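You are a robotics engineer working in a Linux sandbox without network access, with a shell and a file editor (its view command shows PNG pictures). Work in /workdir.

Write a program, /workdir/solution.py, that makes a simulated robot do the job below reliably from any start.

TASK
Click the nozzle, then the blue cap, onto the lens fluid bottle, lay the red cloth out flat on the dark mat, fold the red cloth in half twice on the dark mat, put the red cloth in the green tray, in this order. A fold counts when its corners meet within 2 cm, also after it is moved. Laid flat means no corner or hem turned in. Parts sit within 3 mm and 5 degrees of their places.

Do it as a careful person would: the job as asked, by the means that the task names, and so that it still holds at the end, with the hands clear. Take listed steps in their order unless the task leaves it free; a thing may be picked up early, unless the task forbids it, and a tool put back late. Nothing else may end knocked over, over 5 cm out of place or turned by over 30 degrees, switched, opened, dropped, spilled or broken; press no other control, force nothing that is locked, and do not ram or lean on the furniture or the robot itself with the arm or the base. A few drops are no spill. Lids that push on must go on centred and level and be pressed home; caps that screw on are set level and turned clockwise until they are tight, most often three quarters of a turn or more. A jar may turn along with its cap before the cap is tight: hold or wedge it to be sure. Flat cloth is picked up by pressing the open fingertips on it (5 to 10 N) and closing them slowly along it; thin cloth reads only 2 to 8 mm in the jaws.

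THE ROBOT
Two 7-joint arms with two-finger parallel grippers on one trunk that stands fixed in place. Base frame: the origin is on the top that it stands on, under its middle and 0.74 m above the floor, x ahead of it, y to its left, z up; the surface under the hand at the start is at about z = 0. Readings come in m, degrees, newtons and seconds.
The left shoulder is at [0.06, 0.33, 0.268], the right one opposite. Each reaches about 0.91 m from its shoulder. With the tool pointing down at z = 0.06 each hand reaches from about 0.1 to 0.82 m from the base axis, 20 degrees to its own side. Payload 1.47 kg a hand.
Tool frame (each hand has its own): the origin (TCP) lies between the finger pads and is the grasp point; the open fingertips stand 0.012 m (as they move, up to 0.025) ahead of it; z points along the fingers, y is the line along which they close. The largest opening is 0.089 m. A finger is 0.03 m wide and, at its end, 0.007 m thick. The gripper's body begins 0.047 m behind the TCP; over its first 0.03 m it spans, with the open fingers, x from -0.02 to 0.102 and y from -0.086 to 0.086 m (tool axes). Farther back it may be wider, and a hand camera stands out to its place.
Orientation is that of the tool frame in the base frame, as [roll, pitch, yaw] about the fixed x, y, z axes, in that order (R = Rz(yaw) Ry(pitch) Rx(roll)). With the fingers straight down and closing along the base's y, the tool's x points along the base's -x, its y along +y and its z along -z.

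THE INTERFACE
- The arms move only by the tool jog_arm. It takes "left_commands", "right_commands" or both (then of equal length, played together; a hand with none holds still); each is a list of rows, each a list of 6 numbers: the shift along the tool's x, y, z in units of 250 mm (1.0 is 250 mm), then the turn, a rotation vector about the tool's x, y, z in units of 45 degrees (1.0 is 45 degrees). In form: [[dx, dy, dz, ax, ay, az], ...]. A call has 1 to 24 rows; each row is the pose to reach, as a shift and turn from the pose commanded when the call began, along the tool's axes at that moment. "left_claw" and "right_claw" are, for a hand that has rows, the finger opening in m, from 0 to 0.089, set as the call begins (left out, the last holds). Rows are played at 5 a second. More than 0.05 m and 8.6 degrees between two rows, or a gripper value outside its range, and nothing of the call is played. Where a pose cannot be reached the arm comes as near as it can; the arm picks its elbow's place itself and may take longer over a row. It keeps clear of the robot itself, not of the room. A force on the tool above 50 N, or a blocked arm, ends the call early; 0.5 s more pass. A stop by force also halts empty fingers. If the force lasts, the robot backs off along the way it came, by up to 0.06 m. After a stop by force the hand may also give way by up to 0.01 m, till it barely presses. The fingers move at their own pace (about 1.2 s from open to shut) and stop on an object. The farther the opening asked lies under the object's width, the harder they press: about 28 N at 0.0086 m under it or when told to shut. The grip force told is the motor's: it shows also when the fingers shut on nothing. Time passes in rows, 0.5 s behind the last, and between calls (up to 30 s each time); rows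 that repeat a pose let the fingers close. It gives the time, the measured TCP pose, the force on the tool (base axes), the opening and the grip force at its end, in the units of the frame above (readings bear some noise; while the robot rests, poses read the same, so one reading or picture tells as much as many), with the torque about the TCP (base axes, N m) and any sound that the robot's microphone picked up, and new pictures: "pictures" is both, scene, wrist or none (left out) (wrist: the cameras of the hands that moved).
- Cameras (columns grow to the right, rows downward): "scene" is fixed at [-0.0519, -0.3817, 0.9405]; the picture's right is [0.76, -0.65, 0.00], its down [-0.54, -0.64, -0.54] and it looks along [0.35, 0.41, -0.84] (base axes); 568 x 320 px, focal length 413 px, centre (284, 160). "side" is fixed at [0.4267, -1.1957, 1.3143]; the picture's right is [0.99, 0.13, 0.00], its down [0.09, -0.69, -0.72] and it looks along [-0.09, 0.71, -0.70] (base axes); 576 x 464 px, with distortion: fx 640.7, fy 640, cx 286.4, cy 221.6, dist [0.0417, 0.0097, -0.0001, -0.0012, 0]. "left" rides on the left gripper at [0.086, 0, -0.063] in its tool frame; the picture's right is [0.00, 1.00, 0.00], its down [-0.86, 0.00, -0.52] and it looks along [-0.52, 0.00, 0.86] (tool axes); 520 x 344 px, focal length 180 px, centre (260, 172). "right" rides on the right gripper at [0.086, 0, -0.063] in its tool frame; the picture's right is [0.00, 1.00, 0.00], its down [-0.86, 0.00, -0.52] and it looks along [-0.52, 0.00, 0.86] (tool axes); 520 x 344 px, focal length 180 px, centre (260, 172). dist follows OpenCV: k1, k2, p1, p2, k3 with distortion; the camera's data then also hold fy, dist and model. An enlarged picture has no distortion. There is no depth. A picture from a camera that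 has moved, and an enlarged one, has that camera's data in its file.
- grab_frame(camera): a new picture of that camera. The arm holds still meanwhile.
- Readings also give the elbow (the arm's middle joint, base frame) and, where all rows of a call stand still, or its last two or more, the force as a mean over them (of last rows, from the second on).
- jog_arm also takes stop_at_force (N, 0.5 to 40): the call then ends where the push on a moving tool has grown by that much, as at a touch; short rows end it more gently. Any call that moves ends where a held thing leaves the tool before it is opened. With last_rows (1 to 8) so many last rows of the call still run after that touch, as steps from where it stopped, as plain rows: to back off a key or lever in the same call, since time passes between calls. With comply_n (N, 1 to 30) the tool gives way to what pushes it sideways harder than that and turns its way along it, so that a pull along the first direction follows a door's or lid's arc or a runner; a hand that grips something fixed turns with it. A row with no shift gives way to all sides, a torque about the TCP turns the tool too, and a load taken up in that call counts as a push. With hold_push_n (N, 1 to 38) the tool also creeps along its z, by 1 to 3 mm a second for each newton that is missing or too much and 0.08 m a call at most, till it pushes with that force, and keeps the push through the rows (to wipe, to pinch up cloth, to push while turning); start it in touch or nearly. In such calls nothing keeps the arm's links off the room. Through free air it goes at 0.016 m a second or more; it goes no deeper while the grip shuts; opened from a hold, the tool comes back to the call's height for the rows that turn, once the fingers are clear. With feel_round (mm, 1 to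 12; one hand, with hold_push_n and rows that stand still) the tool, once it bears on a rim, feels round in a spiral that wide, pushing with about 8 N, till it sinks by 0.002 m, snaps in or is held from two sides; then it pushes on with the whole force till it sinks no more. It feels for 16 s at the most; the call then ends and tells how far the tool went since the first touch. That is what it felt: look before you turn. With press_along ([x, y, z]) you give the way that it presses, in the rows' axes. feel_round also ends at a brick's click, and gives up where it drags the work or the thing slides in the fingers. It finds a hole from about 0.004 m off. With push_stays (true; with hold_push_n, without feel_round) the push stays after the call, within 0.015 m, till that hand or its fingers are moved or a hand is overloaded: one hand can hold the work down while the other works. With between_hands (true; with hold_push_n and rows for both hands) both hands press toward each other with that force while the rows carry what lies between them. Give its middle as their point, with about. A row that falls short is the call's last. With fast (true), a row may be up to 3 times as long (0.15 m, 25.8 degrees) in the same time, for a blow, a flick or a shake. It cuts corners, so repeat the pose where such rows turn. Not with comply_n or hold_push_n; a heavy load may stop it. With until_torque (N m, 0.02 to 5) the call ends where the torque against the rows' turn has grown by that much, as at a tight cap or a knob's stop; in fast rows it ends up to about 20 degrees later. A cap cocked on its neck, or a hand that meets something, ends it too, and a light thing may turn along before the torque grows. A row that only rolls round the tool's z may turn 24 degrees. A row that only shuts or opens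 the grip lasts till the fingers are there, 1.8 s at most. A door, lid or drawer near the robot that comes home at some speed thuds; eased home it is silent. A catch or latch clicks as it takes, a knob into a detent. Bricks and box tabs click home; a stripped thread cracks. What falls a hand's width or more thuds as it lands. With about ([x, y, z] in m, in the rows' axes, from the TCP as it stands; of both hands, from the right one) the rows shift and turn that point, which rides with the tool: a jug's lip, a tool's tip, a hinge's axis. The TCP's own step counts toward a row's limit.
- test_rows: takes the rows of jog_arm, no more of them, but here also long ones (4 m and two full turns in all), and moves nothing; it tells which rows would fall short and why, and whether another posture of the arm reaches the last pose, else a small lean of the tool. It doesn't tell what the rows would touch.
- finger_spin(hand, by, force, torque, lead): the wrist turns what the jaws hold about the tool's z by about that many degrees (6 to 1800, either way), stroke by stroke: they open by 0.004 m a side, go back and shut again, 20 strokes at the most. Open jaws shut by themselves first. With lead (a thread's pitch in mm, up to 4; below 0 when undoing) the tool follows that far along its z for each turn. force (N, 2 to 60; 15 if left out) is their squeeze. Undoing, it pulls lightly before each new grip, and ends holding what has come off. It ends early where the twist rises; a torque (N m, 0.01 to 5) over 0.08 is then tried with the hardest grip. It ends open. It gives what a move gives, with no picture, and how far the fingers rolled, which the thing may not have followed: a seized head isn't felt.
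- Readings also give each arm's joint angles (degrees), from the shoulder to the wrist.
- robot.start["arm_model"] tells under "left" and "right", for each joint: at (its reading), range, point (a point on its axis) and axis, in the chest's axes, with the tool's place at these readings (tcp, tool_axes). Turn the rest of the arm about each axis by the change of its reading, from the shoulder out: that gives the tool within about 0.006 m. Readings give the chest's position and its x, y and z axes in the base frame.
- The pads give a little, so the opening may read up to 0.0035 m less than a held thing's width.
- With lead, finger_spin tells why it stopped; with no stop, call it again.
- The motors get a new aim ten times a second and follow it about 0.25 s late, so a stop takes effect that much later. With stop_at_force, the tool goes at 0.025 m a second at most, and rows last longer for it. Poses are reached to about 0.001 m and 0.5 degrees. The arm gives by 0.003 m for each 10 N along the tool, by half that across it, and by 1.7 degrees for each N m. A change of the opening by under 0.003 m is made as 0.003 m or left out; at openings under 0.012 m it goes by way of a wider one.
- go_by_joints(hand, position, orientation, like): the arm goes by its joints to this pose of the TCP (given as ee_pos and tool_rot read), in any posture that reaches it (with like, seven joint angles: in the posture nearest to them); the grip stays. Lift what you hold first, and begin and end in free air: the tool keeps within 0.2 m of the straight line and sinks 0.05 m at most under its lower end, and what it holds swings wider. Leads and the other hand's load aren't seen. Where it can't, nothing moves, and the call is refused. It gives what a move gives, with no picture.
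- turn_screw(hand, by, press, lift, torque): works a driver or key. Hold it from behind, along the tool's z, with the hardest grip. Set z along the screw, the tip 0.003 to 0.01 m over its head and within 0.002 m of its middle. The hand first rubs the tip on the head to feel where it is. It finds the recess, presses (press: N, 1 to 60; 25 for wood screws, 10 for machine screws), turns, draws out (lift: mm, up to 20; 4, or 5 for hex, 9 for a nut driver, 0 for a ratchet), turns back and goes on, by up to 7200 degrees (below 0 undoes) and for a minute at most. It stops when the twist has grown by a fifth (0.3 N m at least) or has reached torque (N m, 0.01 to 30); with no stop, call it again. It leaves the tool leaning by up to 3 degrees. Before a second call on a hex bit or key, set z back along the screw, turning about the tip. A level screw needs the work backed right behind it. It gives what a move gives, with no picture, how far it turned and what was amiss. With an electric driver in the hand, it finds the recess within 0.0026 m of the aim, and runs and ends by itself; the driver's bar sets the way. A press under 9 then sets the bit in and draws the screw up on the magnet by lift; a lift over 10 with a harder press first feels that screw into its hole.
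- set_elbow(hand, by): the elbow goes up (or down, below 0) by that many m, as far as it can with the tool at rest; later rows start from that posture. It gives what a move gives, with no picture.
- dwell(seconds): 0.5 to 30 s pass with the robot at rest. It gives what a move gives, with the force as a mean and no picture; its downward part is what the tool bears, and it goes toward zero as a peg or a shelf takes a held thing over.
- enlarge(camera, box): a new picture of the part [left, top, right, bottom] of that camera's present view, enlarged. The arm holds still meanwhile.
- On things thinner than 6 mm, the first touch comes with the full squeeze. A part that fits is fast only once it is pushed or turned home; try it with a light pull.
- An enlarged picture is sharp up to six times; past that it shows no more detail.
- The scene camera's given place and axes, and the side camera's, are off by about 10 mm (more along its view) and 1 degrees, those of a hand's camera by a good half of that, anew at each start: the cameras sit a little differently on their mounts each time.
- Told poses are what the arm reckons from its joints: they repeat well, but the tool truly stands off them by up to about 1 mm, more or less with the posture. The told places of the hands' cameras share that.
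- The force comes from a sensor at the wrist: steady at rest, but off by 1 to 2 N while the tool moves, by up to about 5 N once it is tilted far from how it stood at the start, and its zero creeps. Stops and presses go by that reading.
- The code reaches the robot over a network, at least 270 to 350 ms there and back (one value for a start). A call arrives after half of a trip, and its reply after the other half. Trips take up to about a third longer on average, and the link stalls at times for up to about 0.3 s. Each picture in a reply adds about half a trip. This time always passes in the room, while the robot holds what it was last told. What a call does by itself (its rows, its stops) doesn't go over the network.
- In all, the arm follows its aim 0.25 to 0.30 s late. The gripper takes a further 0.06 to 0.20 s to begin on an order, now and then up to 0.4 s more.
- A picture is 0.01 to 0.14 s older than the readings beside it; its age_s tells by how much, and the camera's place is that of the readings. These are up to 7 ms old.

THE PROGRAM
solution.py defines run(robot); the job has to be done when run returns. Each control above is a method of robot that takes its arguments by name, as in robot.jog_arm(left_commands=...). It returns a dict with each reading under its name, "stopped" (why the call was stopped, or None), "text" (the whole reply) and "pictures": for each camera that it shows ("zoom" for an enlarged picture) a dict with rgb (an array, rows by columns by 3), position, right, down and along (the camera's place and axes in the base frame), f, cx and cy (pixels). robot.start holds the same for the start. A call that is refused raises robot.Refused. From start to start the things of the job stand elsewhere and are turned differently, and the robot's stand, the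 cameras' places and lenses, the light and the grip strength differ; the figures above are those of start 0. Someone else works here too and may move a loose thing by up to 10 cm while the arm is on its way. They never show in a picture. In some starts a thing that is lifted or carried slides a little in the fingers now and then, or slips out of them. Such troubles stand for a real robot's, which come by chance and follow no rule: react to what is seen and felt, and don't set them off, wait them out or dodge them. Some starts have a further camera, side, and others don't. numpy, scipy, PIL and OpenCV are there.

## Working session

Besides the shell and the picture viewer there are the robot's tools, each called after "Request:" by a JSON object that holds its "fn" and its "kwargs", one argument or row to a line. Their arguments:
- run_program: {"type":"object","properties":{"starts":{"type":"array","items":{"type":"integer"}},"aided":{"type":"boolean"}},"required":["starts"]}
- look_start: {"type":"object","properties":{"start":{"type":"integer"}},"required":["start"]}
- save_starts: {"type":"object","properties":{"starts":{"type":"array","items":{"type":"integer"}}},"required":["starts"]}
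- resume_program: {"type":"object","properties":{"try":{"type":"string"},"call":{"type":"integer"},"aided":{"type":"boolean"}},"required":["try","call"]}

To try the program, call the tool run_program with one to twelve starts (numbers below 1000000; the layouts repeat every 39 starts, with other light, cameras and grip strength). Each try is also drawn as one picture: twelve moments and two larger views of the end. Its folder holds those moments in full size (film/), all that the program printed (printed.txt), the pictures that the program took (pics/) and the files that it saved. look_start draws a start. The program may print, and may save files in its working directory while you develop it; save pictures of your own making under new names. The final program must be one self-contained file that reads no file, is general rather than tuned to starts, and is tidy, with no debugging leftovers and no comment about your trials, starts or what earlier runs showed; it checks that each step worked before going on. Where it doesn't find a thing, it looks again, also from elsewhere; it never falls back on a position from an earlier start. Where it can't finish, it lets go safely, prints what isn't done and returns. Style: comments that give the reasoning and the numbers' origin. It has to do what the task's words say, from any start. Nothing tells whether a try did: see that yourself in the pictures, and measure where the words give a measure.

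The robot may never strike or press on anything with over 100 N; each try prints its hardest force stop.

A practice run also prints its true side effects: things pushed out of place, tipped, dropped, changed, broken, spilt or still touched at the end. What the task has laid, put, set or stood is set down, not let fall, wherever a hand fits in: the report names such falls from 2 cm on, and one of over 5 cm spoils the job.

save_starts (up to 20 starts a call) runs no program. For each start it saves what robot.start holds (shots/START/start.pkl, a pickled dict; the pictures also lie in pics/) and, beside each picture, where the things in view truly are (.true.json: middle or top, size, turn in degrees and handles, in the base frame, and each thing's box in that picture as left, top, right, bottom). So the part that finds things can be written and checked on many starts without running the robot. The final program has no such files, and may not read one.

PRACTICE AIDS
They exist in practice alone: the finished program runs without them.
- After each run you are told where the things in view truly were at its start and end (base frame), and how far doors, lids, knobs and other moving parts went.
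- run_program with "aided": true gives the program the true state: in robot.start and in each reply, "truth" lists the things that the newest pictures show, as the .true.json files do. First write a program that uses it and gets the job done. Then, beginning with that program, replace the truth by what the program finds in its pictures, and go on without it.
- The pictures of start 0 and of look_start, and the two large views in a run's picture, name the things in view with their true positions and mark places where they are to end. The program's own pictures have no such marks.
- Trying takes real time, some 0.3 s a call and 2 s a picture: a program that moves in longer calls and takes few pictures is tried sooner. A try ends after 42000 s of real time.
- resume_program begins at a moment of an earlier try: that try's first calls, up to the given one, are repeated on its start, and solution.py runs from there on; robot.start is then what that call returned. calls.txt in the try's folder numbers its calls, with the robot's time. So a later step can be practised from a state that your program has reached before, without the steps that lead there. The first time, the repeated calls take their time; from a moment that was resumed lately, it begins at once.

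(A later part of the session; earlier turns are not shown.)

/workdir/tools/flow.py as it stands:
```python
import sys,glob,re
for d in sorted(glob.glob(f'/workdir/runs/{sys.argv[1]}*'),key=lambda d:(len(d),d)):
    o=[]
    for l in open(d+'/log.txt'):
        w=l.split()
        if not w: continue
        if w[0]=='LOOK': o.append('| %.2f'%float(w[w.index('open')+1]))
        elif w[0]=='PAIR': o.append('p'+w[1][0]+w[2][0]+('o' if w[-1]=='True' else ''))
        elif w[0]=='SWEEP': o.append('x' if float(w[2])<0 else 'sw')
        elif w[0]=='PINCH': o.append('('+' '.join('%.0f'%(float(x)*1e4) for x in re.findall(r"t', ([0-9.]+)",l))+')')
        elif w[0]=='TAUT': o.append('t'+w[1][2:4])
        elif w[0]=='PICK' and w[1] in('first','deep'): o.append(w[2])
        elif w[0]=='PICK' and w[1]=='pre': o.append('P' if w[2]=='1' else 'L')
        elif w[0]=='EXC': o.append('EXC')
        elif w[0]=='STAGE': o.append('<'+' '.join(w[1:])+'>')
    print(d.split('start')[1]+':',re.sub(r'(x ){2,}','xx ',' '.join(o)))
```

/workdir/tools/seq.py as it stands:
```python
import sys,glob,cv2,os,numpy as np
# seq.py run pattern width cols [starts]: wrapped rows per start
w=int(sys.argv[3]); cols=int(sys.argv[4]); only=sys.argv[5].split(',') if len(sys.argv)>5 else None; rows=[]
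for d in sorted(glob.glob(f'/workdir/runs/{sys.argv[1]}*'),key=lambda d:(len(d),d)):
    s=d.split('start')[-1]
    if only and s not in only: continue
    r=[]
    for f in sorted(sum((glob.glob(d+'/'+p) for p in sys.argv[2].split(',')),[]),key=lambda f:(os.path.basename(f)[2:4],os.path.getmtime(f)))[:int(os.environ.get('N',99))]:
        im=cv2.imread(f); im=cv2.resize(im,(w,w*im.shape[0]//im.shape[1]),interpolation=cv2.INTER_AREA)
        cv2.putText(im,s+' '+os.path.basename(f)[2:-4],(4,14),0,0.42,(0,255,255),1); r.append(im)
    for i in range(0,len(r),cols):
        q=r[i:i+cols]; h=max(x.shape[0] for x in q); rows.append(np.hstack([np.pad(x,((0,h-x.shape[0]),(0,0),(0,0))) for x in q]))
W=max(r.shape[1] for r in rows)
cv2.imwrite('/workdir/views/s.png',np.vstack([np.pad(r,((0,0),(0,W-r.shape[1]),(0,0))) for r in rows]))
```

```bash
cd /workdir; sed -n 1,26p dev/hooks.py | cut -c1-420; cat dev/bench.py; cat build.sh
```

```text
# dev hooks (work with and without truth)
class Var:
    def __init__(s): s.rng=np.random.default_rng(0); s.now={}; s.k={}
    def pick(s,name,opts):
        v=opts[int(s.rng.integers(len(opts)))]; s.now[name]=v; LOG('PICK',name,v); return v
    def turn(s,name,opts):
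        k=s.k[name]=s.k.get(name,s.seed)+1; s.now[name]=opts[k%len(opts)]; LOG('PICK',name,s.now[name]); OUT.append('<%s>'%'ABCDEFGH'[k%len(opts)]); return s.now[name]
V=Var(); DATA=[]; COUNT=[0]; OUT=[]; ORDER=[None,0,None]; PEEK=[0]; LASTFLAT=[0]
def spread_of(C): return max(dist(a,b) for a in C for b in C)
def aided(b): return 'red cloth' in b.robot.truth
def skip_assembly(b):
    V.seed=SEEDS.get(variant(b.robot),variant(b.robot)); V.rng=np.random.default_rng(variant(b.robot)); LOG('VARIANT',variant(b.robot))
    if ASSEMBLE or not aided(b): return False
    b.room.things['bottle']=np.array(b.robot.truth['lens fluid bottle']['centre'][:2]); return True
def again(b): return aided(b) and b.reading['time']<AGAIN_UNTIL
def finish(b): pickle.dump(DATA,open('data.pkl','wb')); print(*OUT,'t%.0f'%b.reading['time'])
def result(w,sh,tag):
    if tag=='flat': OUT.append('| flat%d'%(COUNT[0]-LASTFLAT[0])); LOG('STAGE flat'); return
    LASTFLAT[0]=COUNT[0]; ok=sh.is_strip() if tag=='strip' else sh.is_doubled() if tag=='bared' else sh.is_packet(); sp=-1
    if aided(w.bench): D=sorted(dist(sh.C[i],sh.C[j]) for i in range(4) for j in range(i)); sp=1000*(D[1] if tag in('strip','bared') else D[-1])
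    LOG('STAGE',tag,'spread %.0f'%sp,ok,'box',(sh.box*1000).round(1),'miss %.1f'%(1000*sh.missing.max())); OUT.append('%s%.0f%s'%(tag[0].upper(),sp,'' if ok else '!'))
def label(w,sh,pic,hand,tag):
    b=w.bench; COUNT[0]+=1; t=b.robot.truth.get('red cloth') or dict(own_corners=np.zeros((4,3)),lies_open=0,top_z=0); C=np.array(t['own_corners'])
    for tip in sh.tips:
        d=np.linalg.norm(C[:,:2]-tip.xy,axis=1); tip.k=int(np.argmin(d)) if d.min()<0.011 else None
    LOG('LOOK',COUNT[0],tag,'call',b.robot.n,'t',b.reading['time'],'area %.3f'%(sh.area/SIDE**2),'open',t['lies_open'],'top',t['top_z'],'sides',(sh.sides*1000).round(),'miss',(sh.missing*1000).round(),'d',[round(dist(C[i],C[j])*1000) for i,j in ((0,1),(1,2),(2,3),(3,0),(0,2),(1,3))],[(tp.k,round(tp.angle)) for tp in sh.tips],'hems',(sh.hems*1000).round())

FINGERTIP = 0.025   # nearly shut, the fingertips stand this far ahead of the TCP
CLEAR = 0.20        # at this height the fingers pass over everything on the table
NEAR = 0.42         # this near its shoulder a hand can swing and turn clear of the wall
# Views of the table before the robot (hand, place and height of the camera, yaw), each wrist turned three ways.
SURVEY = (("right", (0.36, 0.0), 0.36, -80), ("right", (0.26, -0.03), 0.40, 10), ("right", (0.28, 0.03), 0.42, 100),
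          ("left", (0.38, 0.18), 0.45, 0), ("left", (0.36, 0.12), 0.36, -100), ("left", (0.38, 0.25), 0.40, 90))


def drawn_in(hand, pose):
    return pose.but(xy=SHOULDER[hand][:2] + NEAR * heading(arm_azimuth(hand, pose.xy)), z=min(pose.z, 0.35), lean=(0, 0))


def by_fingertips(hand, xy, yaw, lean=(0.0, 0.0)):
    """The pose whose shut fingertips touch the table at xy."""
    pose = within_reach(hand, Pose(xy, FINGERTIP, wrist_yaw(hand, xy, yaw), lean))
    return pose.but(xy=pose.xy - FINGERTIP * pose.R[:2, 2])


def astride(hand, xy, yaw, lean=(0.0, 0.0)):
    """The pose whose open fingertips touch the table to both sides of xy.

    For reach it may only lean along the gap between them, or one finger would stay in the air. It
    then stands on the fingers' rear corners, 15 mm from their middle, so it goes forward for that.
    """
    yaw = wrist_yaw(hand, xy, yaw)
    for more in sorted(range(-39, 40, 3), key=abs):
        pose = Pose(xy + heading(yaw) * np.clip(more / 600, -0.01, 0.01), FINGERTIP, yaw, lean + heading(yaw) * more)
        pose = pose.but(xy=pose.xy - FINGERTIP * pose.R[:2, 2])
        if 0.148 < stretch(hand, pose) < 0.635:
            return pose
    return Pose(xy, FINGERTIP, yaw, lean)


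class Bench(Arms):
    """The arms with their cameras, and what they have found out about the table."""

    def __init__(self, robot):
        super().__init__(robot)
        self.room = Room()
        self.mounts = {hand: np.zeros(6) for hand in HANDS}
        # Where a hand waits: high, on its own side, out of the other hand's way and view.
        self.parking = {"left": Pose((0.26, 0.48), 0.28, 10), "right": Pose((0.33, -0.27), 0.30, 0)}

    def go(self, hand, pose):
        """Take an empty hand to a pose high over the table, with its fingers open. True if it got there."""
        if self.aim[hand].z < CLEAR - 0.01 or self.opening(hand) < OPEN - 0.005:
            self.move({hand: self.aim[hand].but(z=max(CLEAR, self.aim[hand].z))}, claw=OPEN)
        stops = [pose]
        if self.room.mat is not None and self.arc_room(hand, self.aim[hand], pose) < 0.02:
            stops = [drawn_in(hand, end) for end in (self.aim[hand], pose) if arm_radius(hand, end.xy) > NEAR + 0.01] + stops
        for stop in stops:
            try:
                if not self.swing(hand, stop):
                    return False
            except self.robot.Refused:
                if self.room.mat is None or self.room.before_wall(body(hand, within_reach(hand, stop))) > 0:
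                    self.move({hand: within_reach(hand, stop)}, rest=1, stop_at_force=15)
        return dist(self.aim[hand].p, pose.p) < 0.015

    def arc_room(self, hand, a, b):
        """Going by its joints, a hand swings round its shoulder; how far from the wall does it stay at the least?"""
        radius = max(arm_radius(hand, a.xy), arm_radius(hand, b.xy))
        bearings = np.linspace(arm_azimuth(hand, a.xy), arm_azimuth(hand, b.xy), 9)
        poses = [a.toward(b, t).but(xy=SHOULDER[hand][:2] + radius * heading(bearing))
                 for t, bearing in zip(np.linspace(0, 1, 9), bearings)]
        return min(self.room.before_wall(body(hand, pose)[:9]) for pose in poses)

    def park(self, hand):
        if dist(self.aim[hand].p, self.parking[hand].p) > 0.01:
            self.go(hand, self.parking[hand])

    def picture(self, hand):
        """A new picture. The camera's told place strays from the told tool by a millimetre, so it is worked out anew."""
        data = self.note(self.robot.grab_frame(camera=hand))["pictures"][hand]
        pose = self.measured(hand)
        return Picture({**data, "position": pose.p + pose.R @ CAMERA_IN_TOOL}, self.mounts[hand])

    def close_up(self, hand, picture, points, border=8):
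        """An enlarged picture of the part of the present view that holds these points."""
        pixels = picture.project(points)
        low = np.maximum(pixels.min(axis=0) - border, 0)
        high = np.minimum(pixels.max(axis=0) + border, picture.rgb.shape[1::-1])
        box = [int(edge) for edge in (*low, *high)]
        data = self.robot.enlarge(camera=hand, box=box)["pictures"]["zoom"]
        return Picture({**data, "position": picture.data["position"]}, self.mounts[hand])

    def look(self, hand, xy, height, yaw):
        if self.room.mat is not None:
            # The walls behind the mat and to its left leave no room to look from farther out.
            xy = np.minimum(xy, self.room.mat.middle + (0.17, 0.25))
        # Nor can the arm fold up so far as to look down close by its shoulder.
        xy = xy + heading(arm_azimuth(hand, xy)) * max(0.2 - arm_radius(hand, xy), 0)
        self.park(OTHER[hand])
        self.go(hand, camera_over(hand, xy, height, yaw))
        return self.picture(hand)

    def survey(self):
        """Find the mat and the tray, and calibrate both hand cameras on the mat's edges."""
        self.park("left")
        views = []
        for aside in (0.0, -0.06, 0.06):
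            for hand, (x, y), height, yaw in SURVEY:
                views.append((hand, self.look(hand, (x, y + aside), height, yaw).data))
            mat = find_mat([Picture(data) for _, data in views])
            if mat is not None:
                mounts, mat, error = calibrate(views, mat)
                LOG("CALIB", error, mat.middle, mat.size, mounts)  #DEV
                if error < 0.6 and dist(mat.size, MAT_SIZE) < 0.015:
                    self.mounts, self.room.mat = mounts, mat
                    self.parking["left"] = Pose((0.26, max(0.48, mat.middle[1] + 0.36)), 0.28, 10)
                    return self.find_tray()
        raise Failed("the dark mat is nowhere in sight")

    def find_tray(self):
        """Look for the tray beside the mat, and measure it from straight above."""
        mat = self.room.mat
        around = mat.middle + (0.1, -0.35) if self.room.tray is None else self.room.tray.middle
        for turn in (0, 0, -30, 30, 0):
            tray = spot_tray(self.look("right", around, 0.42, turn), mat)
            if tray is None:
                around = around + (-0.06, turn / 200)
            elif dist(tray.middle, around) < 0.07 and np.abs(tray.size - TRAY_SIZE).max() < 0.012:
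                self.room.tray = Rectangle(tray.middle, tray.yaw, (TRAY_SIZE, TRAY_SIZE))
                LOG("TRAY", tray.middle, tray.yaw, tray.size, tr(self, "green tray"))  #DEV
                return
            else:
                around = np.minimum(tray.middle, mat.middle + 0.2)
        # With the cloth over its rim the tray can't be measured, and its last place stands.
        if self.room.tray is None:
            raise Failed("the green tray is nowhere in sight")

    def touch(self, hand, pose, thickness=0.012):
        """Lower the hand at this place until the fingertips meet what lies there, no thicker than told."""
        # The force reading wavers while the tool moves, so a stop in mid-air is no touch.
        for _ in range(3):
            self.move({hand: pose.but(z=FINGERTIP - 0.02)}, speed=0.025, stop_at_force=3)
            if self.aim[hand].z < FINGERTIP + thickness:
                return True
        return False

    def shift(self, hands, by=(0.0, 0.0), up=0.0, **options):
        return self.move({hand: self.aim[hand].but(xy=self.aim[hand].xy + by, z=self.aim[hand].z + up)
                          for hand in hands}, **options)

    def rise(self, hands, z=CLEAR, **options):
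        return self.move({hand: within_reach(hand, self.aim[hand].but(z=z)) for hand in hands}, **options)
#!/bin/sh
# ./build.sh rNN  -> dev build;  ./build.sh clean -> final build
cd /workdir; f=""; for p in motion vision space clothsee things bench assemble cloth flatten fold main; do f="$f dev/$p.py"; done
if [ "$1" = clean ]; then cat $f | grep -v '#DEV' | sed -e 's/view(tag=[^)]*)/view()/' -e 's/def view(self, tag="")/def view(self)/' > solution.py; python3 tools/names.py solution.py all
else for p in devtools aid3 hooks "$@"; do f="$f dev/$p.py"; done; cat $f > solution.py; python3 tools/names.py solution.py; fi
python3 -m py_compile solution.py
```

```bash
cd /workdir; grep -h "^STAGE packet" runs/04[4-9]*/log.txt runs/05[0-7]*/log.txt | awk '{print $4, $5, $7,$8,$9, $NF}' | sort -n | awk '{printf "%s | ", $0} END{print ""}' | fold -w 200; python3 tools/flow.py 051 | cut -c1-260
```

```text
10     10 | 10     10 | 10     10 | 11     11 | 14     14 | 14     14 | 14     14 | 14 True [151.2 154.9] miss 6.2 | 15     15 | 15     15 | 15 True [152.2 153.4] miss 6.7 | 16 True [151.4 152.7] miss
 2.0 | 16 True [152.6 155.1] miss 7.3 | 17     17 | 17     17 | 17 True [152. 154.7] miss 8.1 | 19     19 | 20     20 | 22     22 | 22     22 | 22 False [152.2 156.1] miss 10.2 | 22 True [151.5 153.5]
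 miss 5.7 | 24 False [155.3 156.1] miss 13.2 | 25     25 | 25     25 | 26     26 | 27     27 | 28     28 | 29     29 | 30     30 | 30     30 | 30     30 | 30     30 | 30     30 | 30 False [152.8 163.5
] miss 6.4 | 31     31 | 32     32 | 34     34 | 35     35 | 36     36 | 38     38 | 38     38 | 39     39 | 42     42 | 43     43 | 46 True [149.8 154.3] miss 7.6 | 47     47 | 51 False [159.5 170.2]
 miss 25.0 | 53 False [163.3 170.4] miss 35.9 | 56 False [159.8 178.3] miss 26.6 | 72     72 | 72     72 | 75     75 | 82     82 | 82     82 | 83     83 | 84     84 | 87     87 | 92     92 | 93 False 
[176.6 199.3] miss 44.2 | 96 False [161.4 176.2] miss 28.8 | 98 False [177.3 193.9] miss 47.5 | 100 False [180.1 193.8] miss 32.9 | 115     115 | 115     115 | 116     116 | 121 False [146.7 171.3] mi
ss 10.7 | 168 False [202.5 218. ] 66.9 | 171     171 | 248 False [163.9 306.5] miss 76.7 | 294 False [151. 299.5] miss 4.7 | 295 False [150.8 299.9] miss 4.6 | 
1: | 0.29 p3h (24 19) t18 | 0.39 p32 (19 19) t25 | 0.84 x | 0.94 x | 0.94 p01 (19 19) t27 | 0.96 sw | 0.98 sw | 1.00 <flat> (19 19) | 0.51 <strip spread 5 True box [150.9 302.4] miss 7.6> (24 17) | 0.28 <packet spread 96 False box [161.4 176.2] miss 28.8> | 0.
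2: | 0.29 p3h (84 15) t17 | 0.57 p30 (21 21) t25 | 0.92 sw | 0.96 sw | 0.98 <flat> (21 21) | 0.51 <strip spread 7 True box [151.3 300.7] miss 4.5> (21) | 0.50 <bared spread 24 True box [155.5 305.1] miss 7.0> (36 15) | 0.31 <packet spread 93 False box [176.6 1
3: | 0.31 p3h (15 23) t15 | 0.60 p30 (23 15) t25 | 0.83 x | 0.90 sw | 0.94 sw | 0.93 sw | 0.92 sw | 0.94 p01 (19 23) t24 | 0.93 x | 0.96 sw | 0.96 sw | 0.96 sw | 0.95 p12o (19 15) t27 | 0.80 x | 0.81 x | 0.81 xx sw | 0.82 xx sw | 0.87 p03 (19 19) t27 | 0.96 sw
4: | 0.28 p3h p3h (55 21) t15 | 0.40 p31 (21 21) t33 | 0.45 p10 (44 25) t19 | 0.40 pN0 (21 32) t17 | 0.48 pN2 (21 21) t20 | 0.70 p12 (21 32) t25 | 0.80 x | 0.86 x | 0.86 pN3 (91 25) t24 | 0.87 sw | 0.92 sw | 0.91 sw | 0.91 sw | 0.92 x | 0.94 sw | 0.93 p30 (21 
6: | 0.29 p3h (44 0) (100) t14 | 0.37 p2h (20 20) t12 | 0.66 p12 (20 20) t26 | 0.91 x | 0.96 sw | 0.96 <flat> (20 20) | 0.50 <strip spread 23 True box [151.4 300.6] miss 5.8> (20) | 0.49 <bared spread 17 True box [154.5 300.1] miss 8.1> (32 20) | 0.27 <packet 
7: | 0.31 p3h (29 21) t20 | 0.54 p32 (21 21) t26 | 0.94 sw | 0.96 sw | 0.98 <flat> (21 21) | 0.52 <strip spread 4 True box [152.1 300.5] miss 6.6> (36) | 0.50 <bared spread 2 True box [155.7 299. ] miss 8.3> (23 16) | 0.33 <packet spread 168 False box [202.5 2
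9: | 0.32 p3h (25 0) (20) t17 | 0.55 p32 (20 20) t26 | 0.90 sw | 0.93 sw | 0.92 sw | 0.92 sw | 0.93 p01o (20 20) t27 | 0.80 x | 0.80 x | 0.81 sw | 0.82 sw | 0.84 sw | 0.85 sw | 0.83 sw | 0.84 p32o (20 20) t27 | 0.81 sw | 0.81 x | 0.81 x | 0.82 xx sw | 0.80 p01
10: | 0.31 p3h (19 118) t15 | 0.69 p30 (19 19) t25 | 0.97 sw | 0.99 <flat> (19 19) | 0.52 <strip spread 7 True box [151.4 300.3] miss 3.3> (19) | 0.50 <bared spread 16 True box [153.2 298.8] miss 6.9> (30 11) | 0.30 <packet spread 100 False box [180.1 193.8] m
15: | 0.31 p3h (27 15) t19 | 0.54 p32 (20 20) t25 | 0.94 sw | 0.96 x | 0.95 sw | 0.96 sw | 0.98 <flat> (24 20) | 0.51 <strip spread 4 True box [150.6 298.1] miss 6.6> (36) | 0.50 <bared spread 5 True box [149.2 297.9] miss 5.1> (36 24) | 0.27 <packet spread 24
18: | 0.31 p3h (48 19) t20 | 0.56 p32 (19 19) t27 | 0.96 sw | 0.96 sw | 0.96 <flat> (19 19) | 0.51 <strip spread 4 True box [150.3 300.2] miss 5.5> (19) | 0.49 <bared spread 6 True box [154.5 299.2] miss 9.7> (31 24) | 0.26 <packet spread 22 False box [152.2 1
19: | 0.31 p3h (36 19) t16 | 0.37 p2h (19 19) t15 | 0.65 p01 (19 19) t27 | 0.98 <flat> (19 19) | 0.51 <strip spread 3 True box [149.6 301.5] miss 13.9> (24) | 0.48 <bared spread 7 True box [156.8 297.9] miss 22.3> (19 24) | 0.28 <packet spread 51 False box [15
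26: | 0.31 p3h (29 19) t20 | 0.52 p32 (72 19) t24 | 0.79 sw | 0.75 p01 (24 19) t26 | 0.91 sw | 0.93 | 0.96 sw | 0.98 <flat> (19 19) | 0.50 <strip spread 24 True box [147.9 296.1] miss 3.7> (31) | 0.50 <bared spread 24 True box [148.4 297.6] miss 3.7> (41 17) |
```

```bash
cd /workdir; cat tools/wg.py | cut -c1-300; python3 tools/wg.py 044,045,046,047,048,049,050,051 | cut -c1-200 | head -70
```

```text
import sys,glob,re
rows=[]
for run in sys.argv[1:]:
    for d in sorted(glob.glob(f'runs/{run}_start*'),key=lambda d:(len(d),d)):
        on=False
        for l in open(d+'/log.txt'):
            if l.startswith('FOLD1'): on=False
            elif l.startswith('FOLD2'): on=True
            elif l.startswith('OFF before 2'): e=eval(re.search(r'e (\[.*?\])',l)[1]); bef=(e[1]-e[0],e[3]-e[2])
            elif l.startswith('PINCH') and on:
                m=re.search(r"'right', ([0-9.]+), ([0-9.]+)",l)
                if m: rows.append([float(m[1])*1e4,float(m[2]),d[5:],bef,None,None])
            elif l.startswith('OFF hung 2'): z=eval(re.search(r'z (\[.*?\])',l)[1]); rows[-1][4]=(z[1]-z[0]+bef[0],z[2]-z[3]-bef[1])
            elif l.startswith('OFF released 2'): rows[-1][5]=int(l.split()[-1]); on=False
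for r in sorted(rows,key=lambda r:r[:2]): print('w %.0f g %.0f'%tuple(r[:2]),*r[2:]) if r[5] else print('w %.0f g %.0f'%tuple(r[:2]))
```

```bash
cd /workdir; cat > tools/good.py <<'E'
import sys,glob,re
rows=[]
for run in sys.argv[1:]:
    for d in sorted(glob.glob(f'runs/{run}_start*'),key=lambda d:(len(d),d)):
        on=False
        for l in open(d+'/log.txt'):
            if l.startswith('FOLD1'): on=False
            elif l.startswith('FOLD2'): on=True
            elif l.startswith('OFF before 2'): bef=l[12:].strip()
            elif l.startswith('PINCH') and on:
                m=re.search(r"'right', ([0-9.]+), ([0-9.]+)",l)
                if m: w=float(m[1])*1e4; g=float(m[2])
            elif l.startswith('OFF hung 2'): hung=l[10:l.index('top')].strip()
            elif l.startswith('OFF released 2'):
                on=False; e=eval(re.search(r'e (\[.*?\])',l)[1]); u=eval(re.search(r'u (\[.*?\])',l)[1]); z=eval(re.search(r'z (\[.*?\])',l)[1])
                b=eval(re.search(r'e (\[.*?\])',bef)[1]); he=eval(re.search(r'e (\[.*?\])',hung)[1]); hz=eval(re.search(r'z (\[.*?\])',hung)[1])
                rows.append((w,'w%.0f g%.0f %s before %s | hung e %s z %s | short %s u %s z %s S%s'%(w,g,d[5:].replace('_start','/'),[abs(x) for x in b],he,[x-min(hz) for x in hz],[x-min(e) for x in e],[x-min(u) for x in u],z,l.split()[-1])))
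for r in sorted(rows):
    if 27<r[0]<70: print(r[1].replace(',',''))
E
python3 tools/good.py 044 045 046 047 048 049 050 051
```

```text
w28 g29 046/25 before [146 148 146 146] | hung e [7 29 -54 -12] z [0 13 11 4] | short [2 39 0 1] u [2 9 0 7] z [1 1 12 1] S42
w29 g25 046/7 before [147 147 146 147] | hung e [24 30 -10 1] z [14 15 18 0] | short [14 23 12 0] u [4 0 6 11] z [2 1 4 1] S25
w29 g28 045/7 before [148 149 141 148] | hung e [24 23 -36 -21] z [5 6 27 0] | short [3 12 12 0] u [1 2 0 0] z [1 1 6 1] S14
w29 g28 047/23 before [130 133 130 133] | hung e [4 0 -13 -13] z [0 12 19 19] | short [0 19 14 16] u [23 1 1 0] z [1 1 7 4] S28
w30 g9 044/10 before [144 132 141 142] | hung e [-18 6 -16 -17] z [3 26 0 15] | short [2 37 0 13] u [8 27 14 0] z [1 2 2 1] S39
w31 g10 046/26 before [148 146 145 138] | hung e [-12 3 -23 -20] z [0 25 21 24] | short [0 35 15 17] u [14 0 4 6] z [1 1 9 7] S38
w32 g27 044/13 before [145 145 136 143] | hung e [-45 22 -44 -41] z [0 11 4 2] | short [1 45 2 0] u [0 18 5 13] z [1 1 5 5] S47
w32 g28 044/27 before [136 134 127 132] | hung e [23 28 -39 -33] z [0 3 7 7] | short [7 16 0 6] u [0 5 30 18] z [1 1 3 2] S31
w32 g3 044/9 before [142 149 145 151] | hung e [-24 10 -49 -32] z [1 3 10 0] | short [6 20 5 0] u [13 0 13 9] z [1 1 5 1] S22
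w32 g5 046/14 before [148 150 148 141] | hung e [-11 21 -27 -25] z [0 21 23 26] | short [0 25 15 22] u [21 4 0 3] z [1 1 1 1] S30
w33 g28 045/22 before [147 142 148 142] | hung e [8 13 -26 -21] z [0 12 7 3] | short [1 23 1 0] u [0 20 2 3] z [1 1 2 1] S30
w36 g10 047/25 before [142 140 135 141] | hung e [-25 -23 -40 -28] z [0 12 15 3] | short [3 15 6 0] u [0 4 1 31] z [1 1 9 8] S32
w36 g28 044/17 before [148 148 144 144] | hung e [-18 -7 -36 -22] z [0 0 12 5] | short [0 8 0 1] u [10 2 4 0] z [1 1 9 1] S11
w36 g28 045/21 before [145 147 140 143] | hung e [-8 6 -24 -20] z [0 3 9 0] | short [0 14 5 2] u [10 0 9 6] z [1 1 8 1] S17
w36 g28 046/21 before [147 151 146 146] | hung e [9 12 -23 -16] z [2 3 9 0] | short [2 14 3 0] u [8 0 6 6] z [1 1 3 1] S15
w36 g28 047/19 before [135 135 138 143] | hung e [9 18 -17 -11] z [2 6 6 0] | short [3 13 5 0] u [5 0 4 6] z [1 1 10 6] S15
w40 g28 045/14 before [147 150 146 149] | hung e [-19 -10 -33 -33] z [1 0 11 4] | short [1 10 4 0] u [6 1 2 0] z [1 1 4 1] S10
w40 g28 045/6 before [147 146 148 146] | hung e [-8 28 -19 -8] z [0 12 7 5] | short [0 16 0 0] u [4 0 5 6] z [1 1 4 3] S17
w41 g3 044/20 before [149 144 150 145] | hung e [-14 -12 -26 -23] z [0 9 6 4] | short [1 13 0 0] u [8 0 5 7] z [1 1 3 2] S14
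w41 g9 044/15 before [148 141 146 143] | hung e [-3 9 -17 -9] z [0 5 4 3] | short [0 18 0 1] u [7 0 4 7] z [2 1 6 3] S19
w48 g6 047/26 before [140 138 138 141] | hung e [0 19 -9 -8] z [0 7 3 0] | short [3 18 1 0] u [7 0 8 8] z [1 1 3 2] S20
w48 g6 048/1 before [144 145 147 147] | hung e [-8 3 -24 -23] z [0 2 9 2] | short [1 9 2 0] u [5 0 2 3] z [1 1 3 2] S10
w48 g6 048/10 before [147 142 145 148] | hung e [-32 -31 -41 -44] z [0 16 32 6] | short [0 20 15 0] u [16 0 3 13] z [1 1 1 1] S25
w48 g6 048/17 before [132 146 144 139] | hung e [10 -19 -34 -1] z [8 50 50 0] | short [12 37 28 0] u [113 0 12 82] z [13 4 1 5] S115
w48 g6 048/18 before [130 122 128 126] | hung e [-8 -8 -26 -23] z [4 21 13 0] | short [9 31 5 0] u [7 0 23 18] z [1 1 4 3] S35
w48 g6 048/2 before [148 150 146 143] | hung e [-11 1 -25 -24] z [1 13 17 0] | short [4 23 16 0] u [17 0 4 17] z [1 1 2 8] S29
w48 g6 048/6 before [116 148 149 141] | hung e [14 15 0 -7] z [0 17 37 15] | short [0 21 38 15] u [71 2 0 18] z [13 1 1 8] S82
w48 g6 048/6 before [148 147 148 145] | hung e [7 13 -21 -17] z [0 18 20 21] | short [0 26 10 10] u [13 0 1 1] z [1 8 7 5] S30
w48 g8 047/21 before [142 145 143 142] | hung e [-6 2 -37 -18] z [0 1 9 1] | short [1 10 1 0] u [1 0 3 1] z [1 1 3 2] S10
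```

```bash
cd /workdir; grep -n "share in lay" -B2 dev/fold_v*.py | grep "lay = ((" | cut -c1-220
```

```text
dev/fold_v10.py-23-        lay = ((0.235, 0.165, 0), (0.225, 0.135, 0), (0.16, 0.115, 0), (0.065, thickness + 0.03, 1), (0.022, thickness + 0.003, 1))
dev/fold_v3.py-19-        lay = ((0.235, 0.165, 0), (0.225, 0.135, 0), (0.16, 0.115, 0), (0.065, thickness + 0.03, 1), (0.022, thickness + 0.003, 1))
dev/fold_v4.py-19-        lay = ((0.235, 0.165, 0), (0.225, 0.135, 0), (0.16, 0.115, 0), (0.065, thickness + 0.03, 1), (0.022, thickness + 0.003, 1))
dev/fold_v5.py-19-        lay = ((0.235, 0.165, 0), (0.225, 0.135, 0), (0.16, 0.115, 0), (0.065, thickness + 0.03, 1), (0.022, thickness + 0.003, 1))
dev/fold_v7.py-19-        lay = ((0.235, 0.165, 0), (0.225, 0.135, 0), (0.16, 0.115, 0), (0.065, thickness + 0.03, 1), (0.022, thickness + 0.003, 1))
dev/fold_v9.py-19-        lay = ((0.235, 0.165, 0), (0.225, 0.135, 0), (0.16, 0.115, 0), (0.065, thickness + 0.03, 1), (0.022, thickness + 0.003, 1))
```

```bash
cd /workdir; python3 tools/flow.py 051 | sed -e 's/<[a-z]* spread \([0-9]*\)[^>]*>/<\1>/g' -e 's/ | /|/g' | cut -c1-900
```

```text
1:|0.29 p3h (24 19) t18|0.39 p32 (19 19) t25|0.84 x|0.94 x|0.94 p01 (19 19) t27|0.96 sw|0.98 sw|1.00 <flat> (19 19)|0.51 <5> (24 17)|0.28 <96>|0.28 pNh (29 19) t11|0.31 p0h (41 31) t12|0.34 p3h (19 17) t11|0.38 p13 (19 108) t33|0.39 pN0 (24 19) t22|0.68 p12 (19 19) t26|0.96 <flat> (19 24)|0.51 <17> (19)|0.50 <26> (29 12)|0.31 <98>|0.31 pNh (41 24) t12|0.30
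2:|0.29 p3h (84 15) t17|0.57 p30 (21 21) t25|0.92 sw|0.96 sw|0.98 <flat> (21 21)|0.51 <7> (21)|0.50 <24> (36 15)|0.31 <93>|0.31 p2h (0 21) (40) t12|0.40 p32 (36 21) t23|0.40 p2h (29 21) t19|0.39 p3h (25 25) t17|0.39 p32 (29 25) t24|0.36 p0h (21 51) t12|0.35 p02 (21 25) t33|0.48 p2N (8 21) t19|0.31 pNh (36 47) t11|0.33 pNh (21 25) t14|0.36 p0h (21 32) t14|0.39
3:|0.31 p3h (15 23) t15|0.60 p30 (23 15) t25|0.83 x|0.90 sw|0.94 sw|0.93 sw|0.92 sw|0.94 p01 (19 23) t24|0.93 x|0.96 sw|0.96 sw|0.96 sw|0.95 p12o (19 15) t27|0.80 x|0.81 x|0.81 xx sw|0.82 xx sw|0.87 p03 (19 19) t27|0.96 sw|0.97 sw|0.99 <flat> (19 19)|0.51 <19> (19)|0.49 <21> (34 15)|0.29 <56>|0.29 p1h (19 15) t12|0.44 p12 (23 27) t22|0.43 p2h (110 46) t17|0.49
4:|0.28 p3h p3h (55 21) t15|0.40 p31 (21 21) t33|0.45 p10 (44 25) t19|0.40 pN0 (21 32) t17|0.48 pN2 (21 21) t20|0.70 p12 (21 32) t25|0.80 x|0.86 x|0.86 pN3 (91 25) t24|0.87 sw|0.92 sw|0.91 sw|0.91 sw|0.92 x|0.94 sw|0.93 p30 (21 21) t24|0.89 x|0.90 x sw|0.90 sw|0.88 sw|0.85 sw|0.88 sw|0.89 sw|0.89 sw|0.89 sw|0.89 sw|0.93
6:|0.29 p3h (44 0) (100) t14|0.37 p2h (20 20) t12|0.66 p12 (20 20) t26|0.91 x|0.96 sw|0.96 <flat> (20 20)|0.50 <23> (20)|0.49 <17> (32 20)|0.27 <30>|0.27 pNh (56 0) (40) t12|0.23 pNh (24 24) t12|0.24 pNh (28 20) t10|0.26 p3N (44 20) t16|0.31 p3h (20 0) (36) t15|0.37 p2h (24 20) t20|0.35 pNh (24 20) t19|0.46 p3N (28 20) t21|0.36 pNh (92 28) t19|0.42 p21 (36 20) t28|0.42 p32 (20 20) t22|0.80
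7:|0.31 p3h (29 21) t20|0.54 p32 (21 21) t26|0.94 sw|0.96 sw|0.98 <flat> (21 21)|0.52 <4> (36)|0.50 <2> (23 16)|0.33 <168>|0.33 p0h (29 21) t15|0.34 p1h (23 0) (16) t13|0.32 p0h (29 21) t12|0.22 pNh (44 31) t11|0.30 p2h (21 29) t13|0.35 p2h (21 23) t14|0.27 p0h (29 23) t19|0.32 p0h (31 23) t14|0.33 pN0 (23 73) t32|0.38 pNN (23 29) t18|0.30 pNh (21 36) t15|0.28
9:|0.32 p3h (25 0) (20) t17|0.55 p32 (20 20) t26|0.90 sw|0.93 sw|0.92 sw|0.92 sw|0.93 p01o (20 20) t27|0.80 x|0.80 x|0.81 sw|0.82 sw|0.84 sw|0.85 sw|0.83 sw|0.84 p32o (20 20) t27|0.81 sw|0.81 x|0.81 x|0.82 xx sw|0.80 p01 (20 25) t25|0.92 x|0.92 x|0.92 x sw|0.91 sw|0.89 x sw|0.89 sw|0.89 sw|0.89
10:|0.31 p3h (19 118) t15|0.69 p30 (19 19) t25|0.97 sw|0.99 <flat> (19 19)|0.52 <7> (19)|0.50 <16> (30 11)|0.30 <100>|0.30 p3h (15 0) (34) t12|0.26 p0h (19 23) t11|0.37 pN0 (0 27) (23) t18|0.36 pNh (27 15) t15|0.42 p10 (0 19) (23) t18|0.41 pN0 (23 19) t24|0.62 pN2 (19 19) t25|0.89 sw|0.91 x|0.92 sw|0.92 x sw|0.95 sw|0.93 p03o (19 19) t27|0.82
15:|0.31 p3h (27 15) t19|0.54 p32 (20 20) t25|0.94 sw|0.96 x|0.95 sw|0.96 sw|0.98 <flat> (24 20)|0.51 <4> (36)|0.50 <5> (36 24)|0.27 <24>|0.27 pNh (32 53) t12|0.31 p1h (20 15) t29|0.42 pN2 (20 20) t19|0.75 p21 (20 20) t27|0.95 sw|0.97 sw|0.99 <flat> (20 20)|0.52 <8> (27 27)|0.27 <16> (32)|0.27 <11>
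18:|0.31 p3h (48 19) t20|0.56 p32 (19 19) t27|0.96 sw|0.96 sw|0.96 <flat> (19 19)|0.51 <4> (19)|0.49 <6> (31 24)|0.26 <22>|0.26 pNN (24 24) t11|0.29 pNN (89 31) t14|0.31 p3h (36 19) t15|0.36 p3h (24 19) t12|0.54 p23 (19 19) t25|0.93 sw|0.93 sw|0.95 sw|0.96 sw|0.97 <flat> (19 19)|0.51 <16>|0.51 p23 (24 19) t24|0.56 pN0 (17 19) t17|0.74 pN2 (24 24) t28|0.76
19:|0.31 p3h (36 19) t16|0.37 p2h (19 19) t15|0.65 p01 (19 19) t27|0.98 <flat> (19 19)|0.51 <3> (24)|0.48 <7> (19 24)|0.28 <51>|0.28 p0h (32 24) t10|0.22 p0h (56 103) t11|0.28 p31 (19 19) t33|0.40 pN0 (29 24) t17|0.37 p01 (19 19) t25|0.90 sw|0.94 sw|0.93 sw|0.96 p30o (19 19) t26|0.87 sw|0.92 sw|0.95 sw|0.98 <flat> (19 19)|0.51 <8> (29 16)|0.27 <22> (32)|0.26 <21>
26:|0.31 p3h (29 19) t20|0.52 p32 (72 19) t24|0.79 sw|0.75 p01 (24 19) t26|0.91 sw|0.93|0.96 sw|0.98 <flat> (19 19)|0.50 <24> (31)|0.50 <24> (41 17)|0.26 <16>|0.26 pNh (55 19) t33|0.26 p2N (24 19) t23|0.68 p10 (19 19) t26|0.92 sw|0.94 p30o (19 19) t26|0.85 sw|0.96 sw|0.96 <flat> (19 19)|0.51 <11> (19)|0.49 <80> (29 12)|0.25 <46> (19)|0.27 <62>|0.27
```

```bash
cd /workdir; N=18 python3 tools/seq.py 051 'v_*flat*' 210 9 4,9
```

```text
(no output)
```

View /workdir/views/s.png

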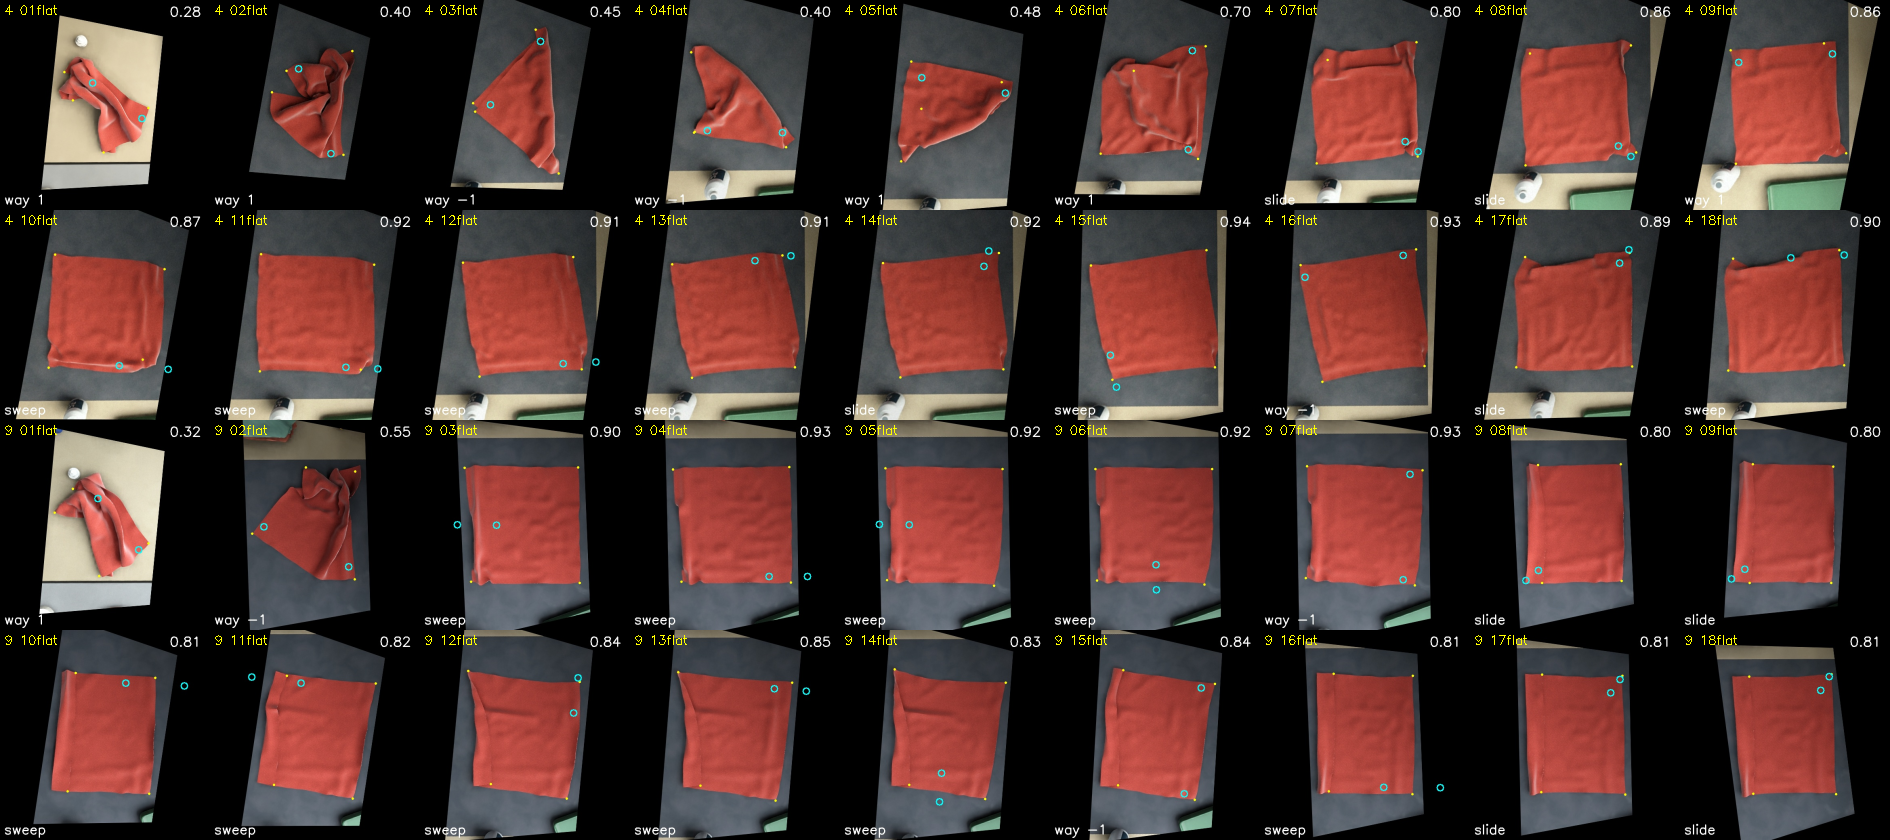

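```bash
cd /workdir; cat > tools/ways.py <<'E'
import sys,glob,re,collections
S=collections.defaultdict(list)
for run in sys.argv[1:]:
    for d in sorted(glob.glob(f'runs/{run}_start*')):
        cur=None; area=0; hang=None
        for l in open(d+'/log.txt'):
            if l.startswith('LOOK'):
                area=float(l.split('area ')[1].split()[0])
                if cur is not None: cur['areas'].append(area)
            elif l.startswith('PAIR'):
                if cur and cur.get('taut') and cur['areas']: cur['ok']=False; S[cur['key']].append(cur)
                p=l.split(); cur=dict(over=p[-1]=='True',before=area,areas=[],true=p[1].isdigit() and p[2].isdigit() and (int(p[1])-int(p[2]))%2==1,d=d[5:],key=None)
            elif l.startswith('TEST') and cur: cur['test']=l
            elif l.startswith('TAUT') and cur: cur['taut']=True; cur['key']=(cur['over'],cur['true'],'open' if cur['before']>0.78 else 'heap')
            elif l.startswith('STAGE flat') and cur and cur.get('taut'): cur['ok']=True; S[cur['key']].append(cur); cur=None
for k in sorted(S):
    if k[1]: v=S[k]; print(k,len(v),'ok',sum(c['ok'] for c in v),' '.join('%d>%d%s'%(100*c['areas'][0],100*max(c['areas']),'+' if c['ok'] else '') for c in v[:70]))
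E
python3 tools/ways.py 049 050 051; cat dev/space.py
```

```text
(False, True, 'heap') 36 ok 21 92>100+ 99>102+ 91>101+ 93>99+ 85>100+ 92>100+ 92>102+ 80>101+ 92>102+ 53>53 98>104+ 91>100+ 100>102+ 87>99 100>100+ 101>103+ 41>41 97>101+ 99>101+ 97>101+ 59>59 100>100+ 94>99 97>102+ 40>40 36>36 83>83 96>98 87>97 43>43 40>40 83>90 95>101+ 43>43 99>103+ 93>95
(False, True, 'open') 5 ok 4 100>104+ 99>102+ 95>102+ 96>99 100>102+
(True, True, 'open') 5 ok 2 89>101+ 89>102+ 83>91 82>87 83>84


def body(hand, pose):
    """Balls (x, y, z, radius) that cover the arm at this pose, with its elbow up.

    The hand's sizes are those told for the gripper and its camera; upper arm (0.298 m) and forearm
    (0.351 m) come from the arm model.
    """
    R, shoulder = pose.R, SHOULDER[hand]
    own = np.array([[0, 0, 0.005, 0.025], [0, 0.055, -0.055, 0.032], [0, -0.055, -0.055, 0.032],
                    [0.075, 0.025, -0.075, 0.035], [0.075, -0.025, -0.075, 0.035],
                    [0, 0, -0.09, 0.05], [0, 0, -0.14, 0.05], [0, 0, -0.19, 0.05], [0, 0, -0.25, 0.055]])
    flange = pose.p - 0.247 * R[:, 2] - shoulder
    wrist = flange - 0.076 * unit(flange - R[:, 2] * (flange @ R[:, 2]))
    span = np.linalg.norm(wrist)
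    along = (0.298 ** 2 - 0.351 ** 2 + span ** 2) / (2 * span)
    up = unit(np.array([0, 0, span ** 2]) - wrist * wrist[2])
    elbow = wrist / span * along + up * np.sqrt(max(0.298 ** 2 - along ** 2, 0))
    links = np.vstack([np.linspace(wrist, elbow, 7), np.linspace(elbow, 0 * elbow, 6)[1:]]) + shoulder
    # The links are 0.12 m thick, and the robot keeps 0.04 m more away from its shoulders.
    radii = np.r_[np.full(6, 0.06), np.linspace(0.06, 0.10, 6)]
    return np.vstack([np.c_[pose.p + own[:, :3] @ R.T, own[:, 3]], np.c_[links, radii]])


def gap(balls, others):
    between = np.linalg.norm(balls[:, None, :3] - others[None, :, :3], axis=2)
    return float((between - balls[:, None, 3] - others[None, :, 3]).min())


def post(xy, height, radius):
    return np.array([[xy[0], xy[1], z, radius] for z in np.arange(0, height + 0.001, radius)])


class Room:
    """What is known of the table: the mat, the tray and the places of the small things."""

    def __init__(self):
        self.mat = self.tray = None
        self.things = {}

    def rim(self):
        """Balls that cover the tray's rim."""
        corners = self.tray.corners()
        points = np.linspace(corners, np.roll(corners, 1, axis=0), 12).reshape(-1, 2)
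        return np.c_[points, np.full((len(points), 2), TRAY_HEIGHT / 2)]

    def before_wall(self, balls):
        """A wall stands 10 cm behind the mat, and further right a window sill juts out to 6 cm."""
        free = np.where(balls[:, 1] - balls[:, 3] < self.mat.middle[1] - 0.1, 0.055, 0.085)
        return float((self.mat.middle[0] + self.mat.size[0] / 2 + free - balls[:, 0] - balls[:, 3]).min())

    def off_wall(self, hand, pose):
        """The pose, leant back about the fingertips as far as the arm's reach and the wall ask for."""
        for lean in range(0, 36, 3):
            leant = within_reach(hand, pose.but(lean=pose.lean + (lean, 0)))
            leant = leant.but(xy=pose.xy - FINGERTIP * (leant.R - pose.R)[:2, 2])
            if self.before_wall(body(hand, leant)) > 0.003:
                break
        return leant

    def arm_room(self, hand, pose):
        """How far, in m, an arm at this pose is from the ends of its joints, the wall and the robot's posts."""
        own = body(hand, pose)
        return min(0.645 - stretch(hand, pose), stretch(hand, pose) - 0.138,
                   (168 - abs(pose.yaw - arm_azimuth(hand, pose.xy))) / 1000, self.before_wall(own),
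                   gap(own[:9], np.vstack([post((0, 0), 0.3, 0.035), post(SHOULDER[hand], 0.27, 0.065)])))

    def margin(self, poses):
        """The least room, in m, that hands at work on the cloth have at these poses; below 0 they can't be there."""
        balls = {hand: body(hand, pose) for hand, pose in poses.items()}
        room = [gap(*balls.values())] if len(balls) == 2 else []
        for hand, pose in poses.items():
            room += [self.arm_room(hand, pose), arm_radius(hand, pose.xy) - 0.15,
                     gap(balls[hand], post(self.things["bottle"], 0.08, 0.026)) - 0.01]
            if pose.z < 0.055:
                room += [abs(self.tray.outside(pose.xy)) - 0.025, gap(balls[hand][1:9], self.rim())]
        return min(room)
```

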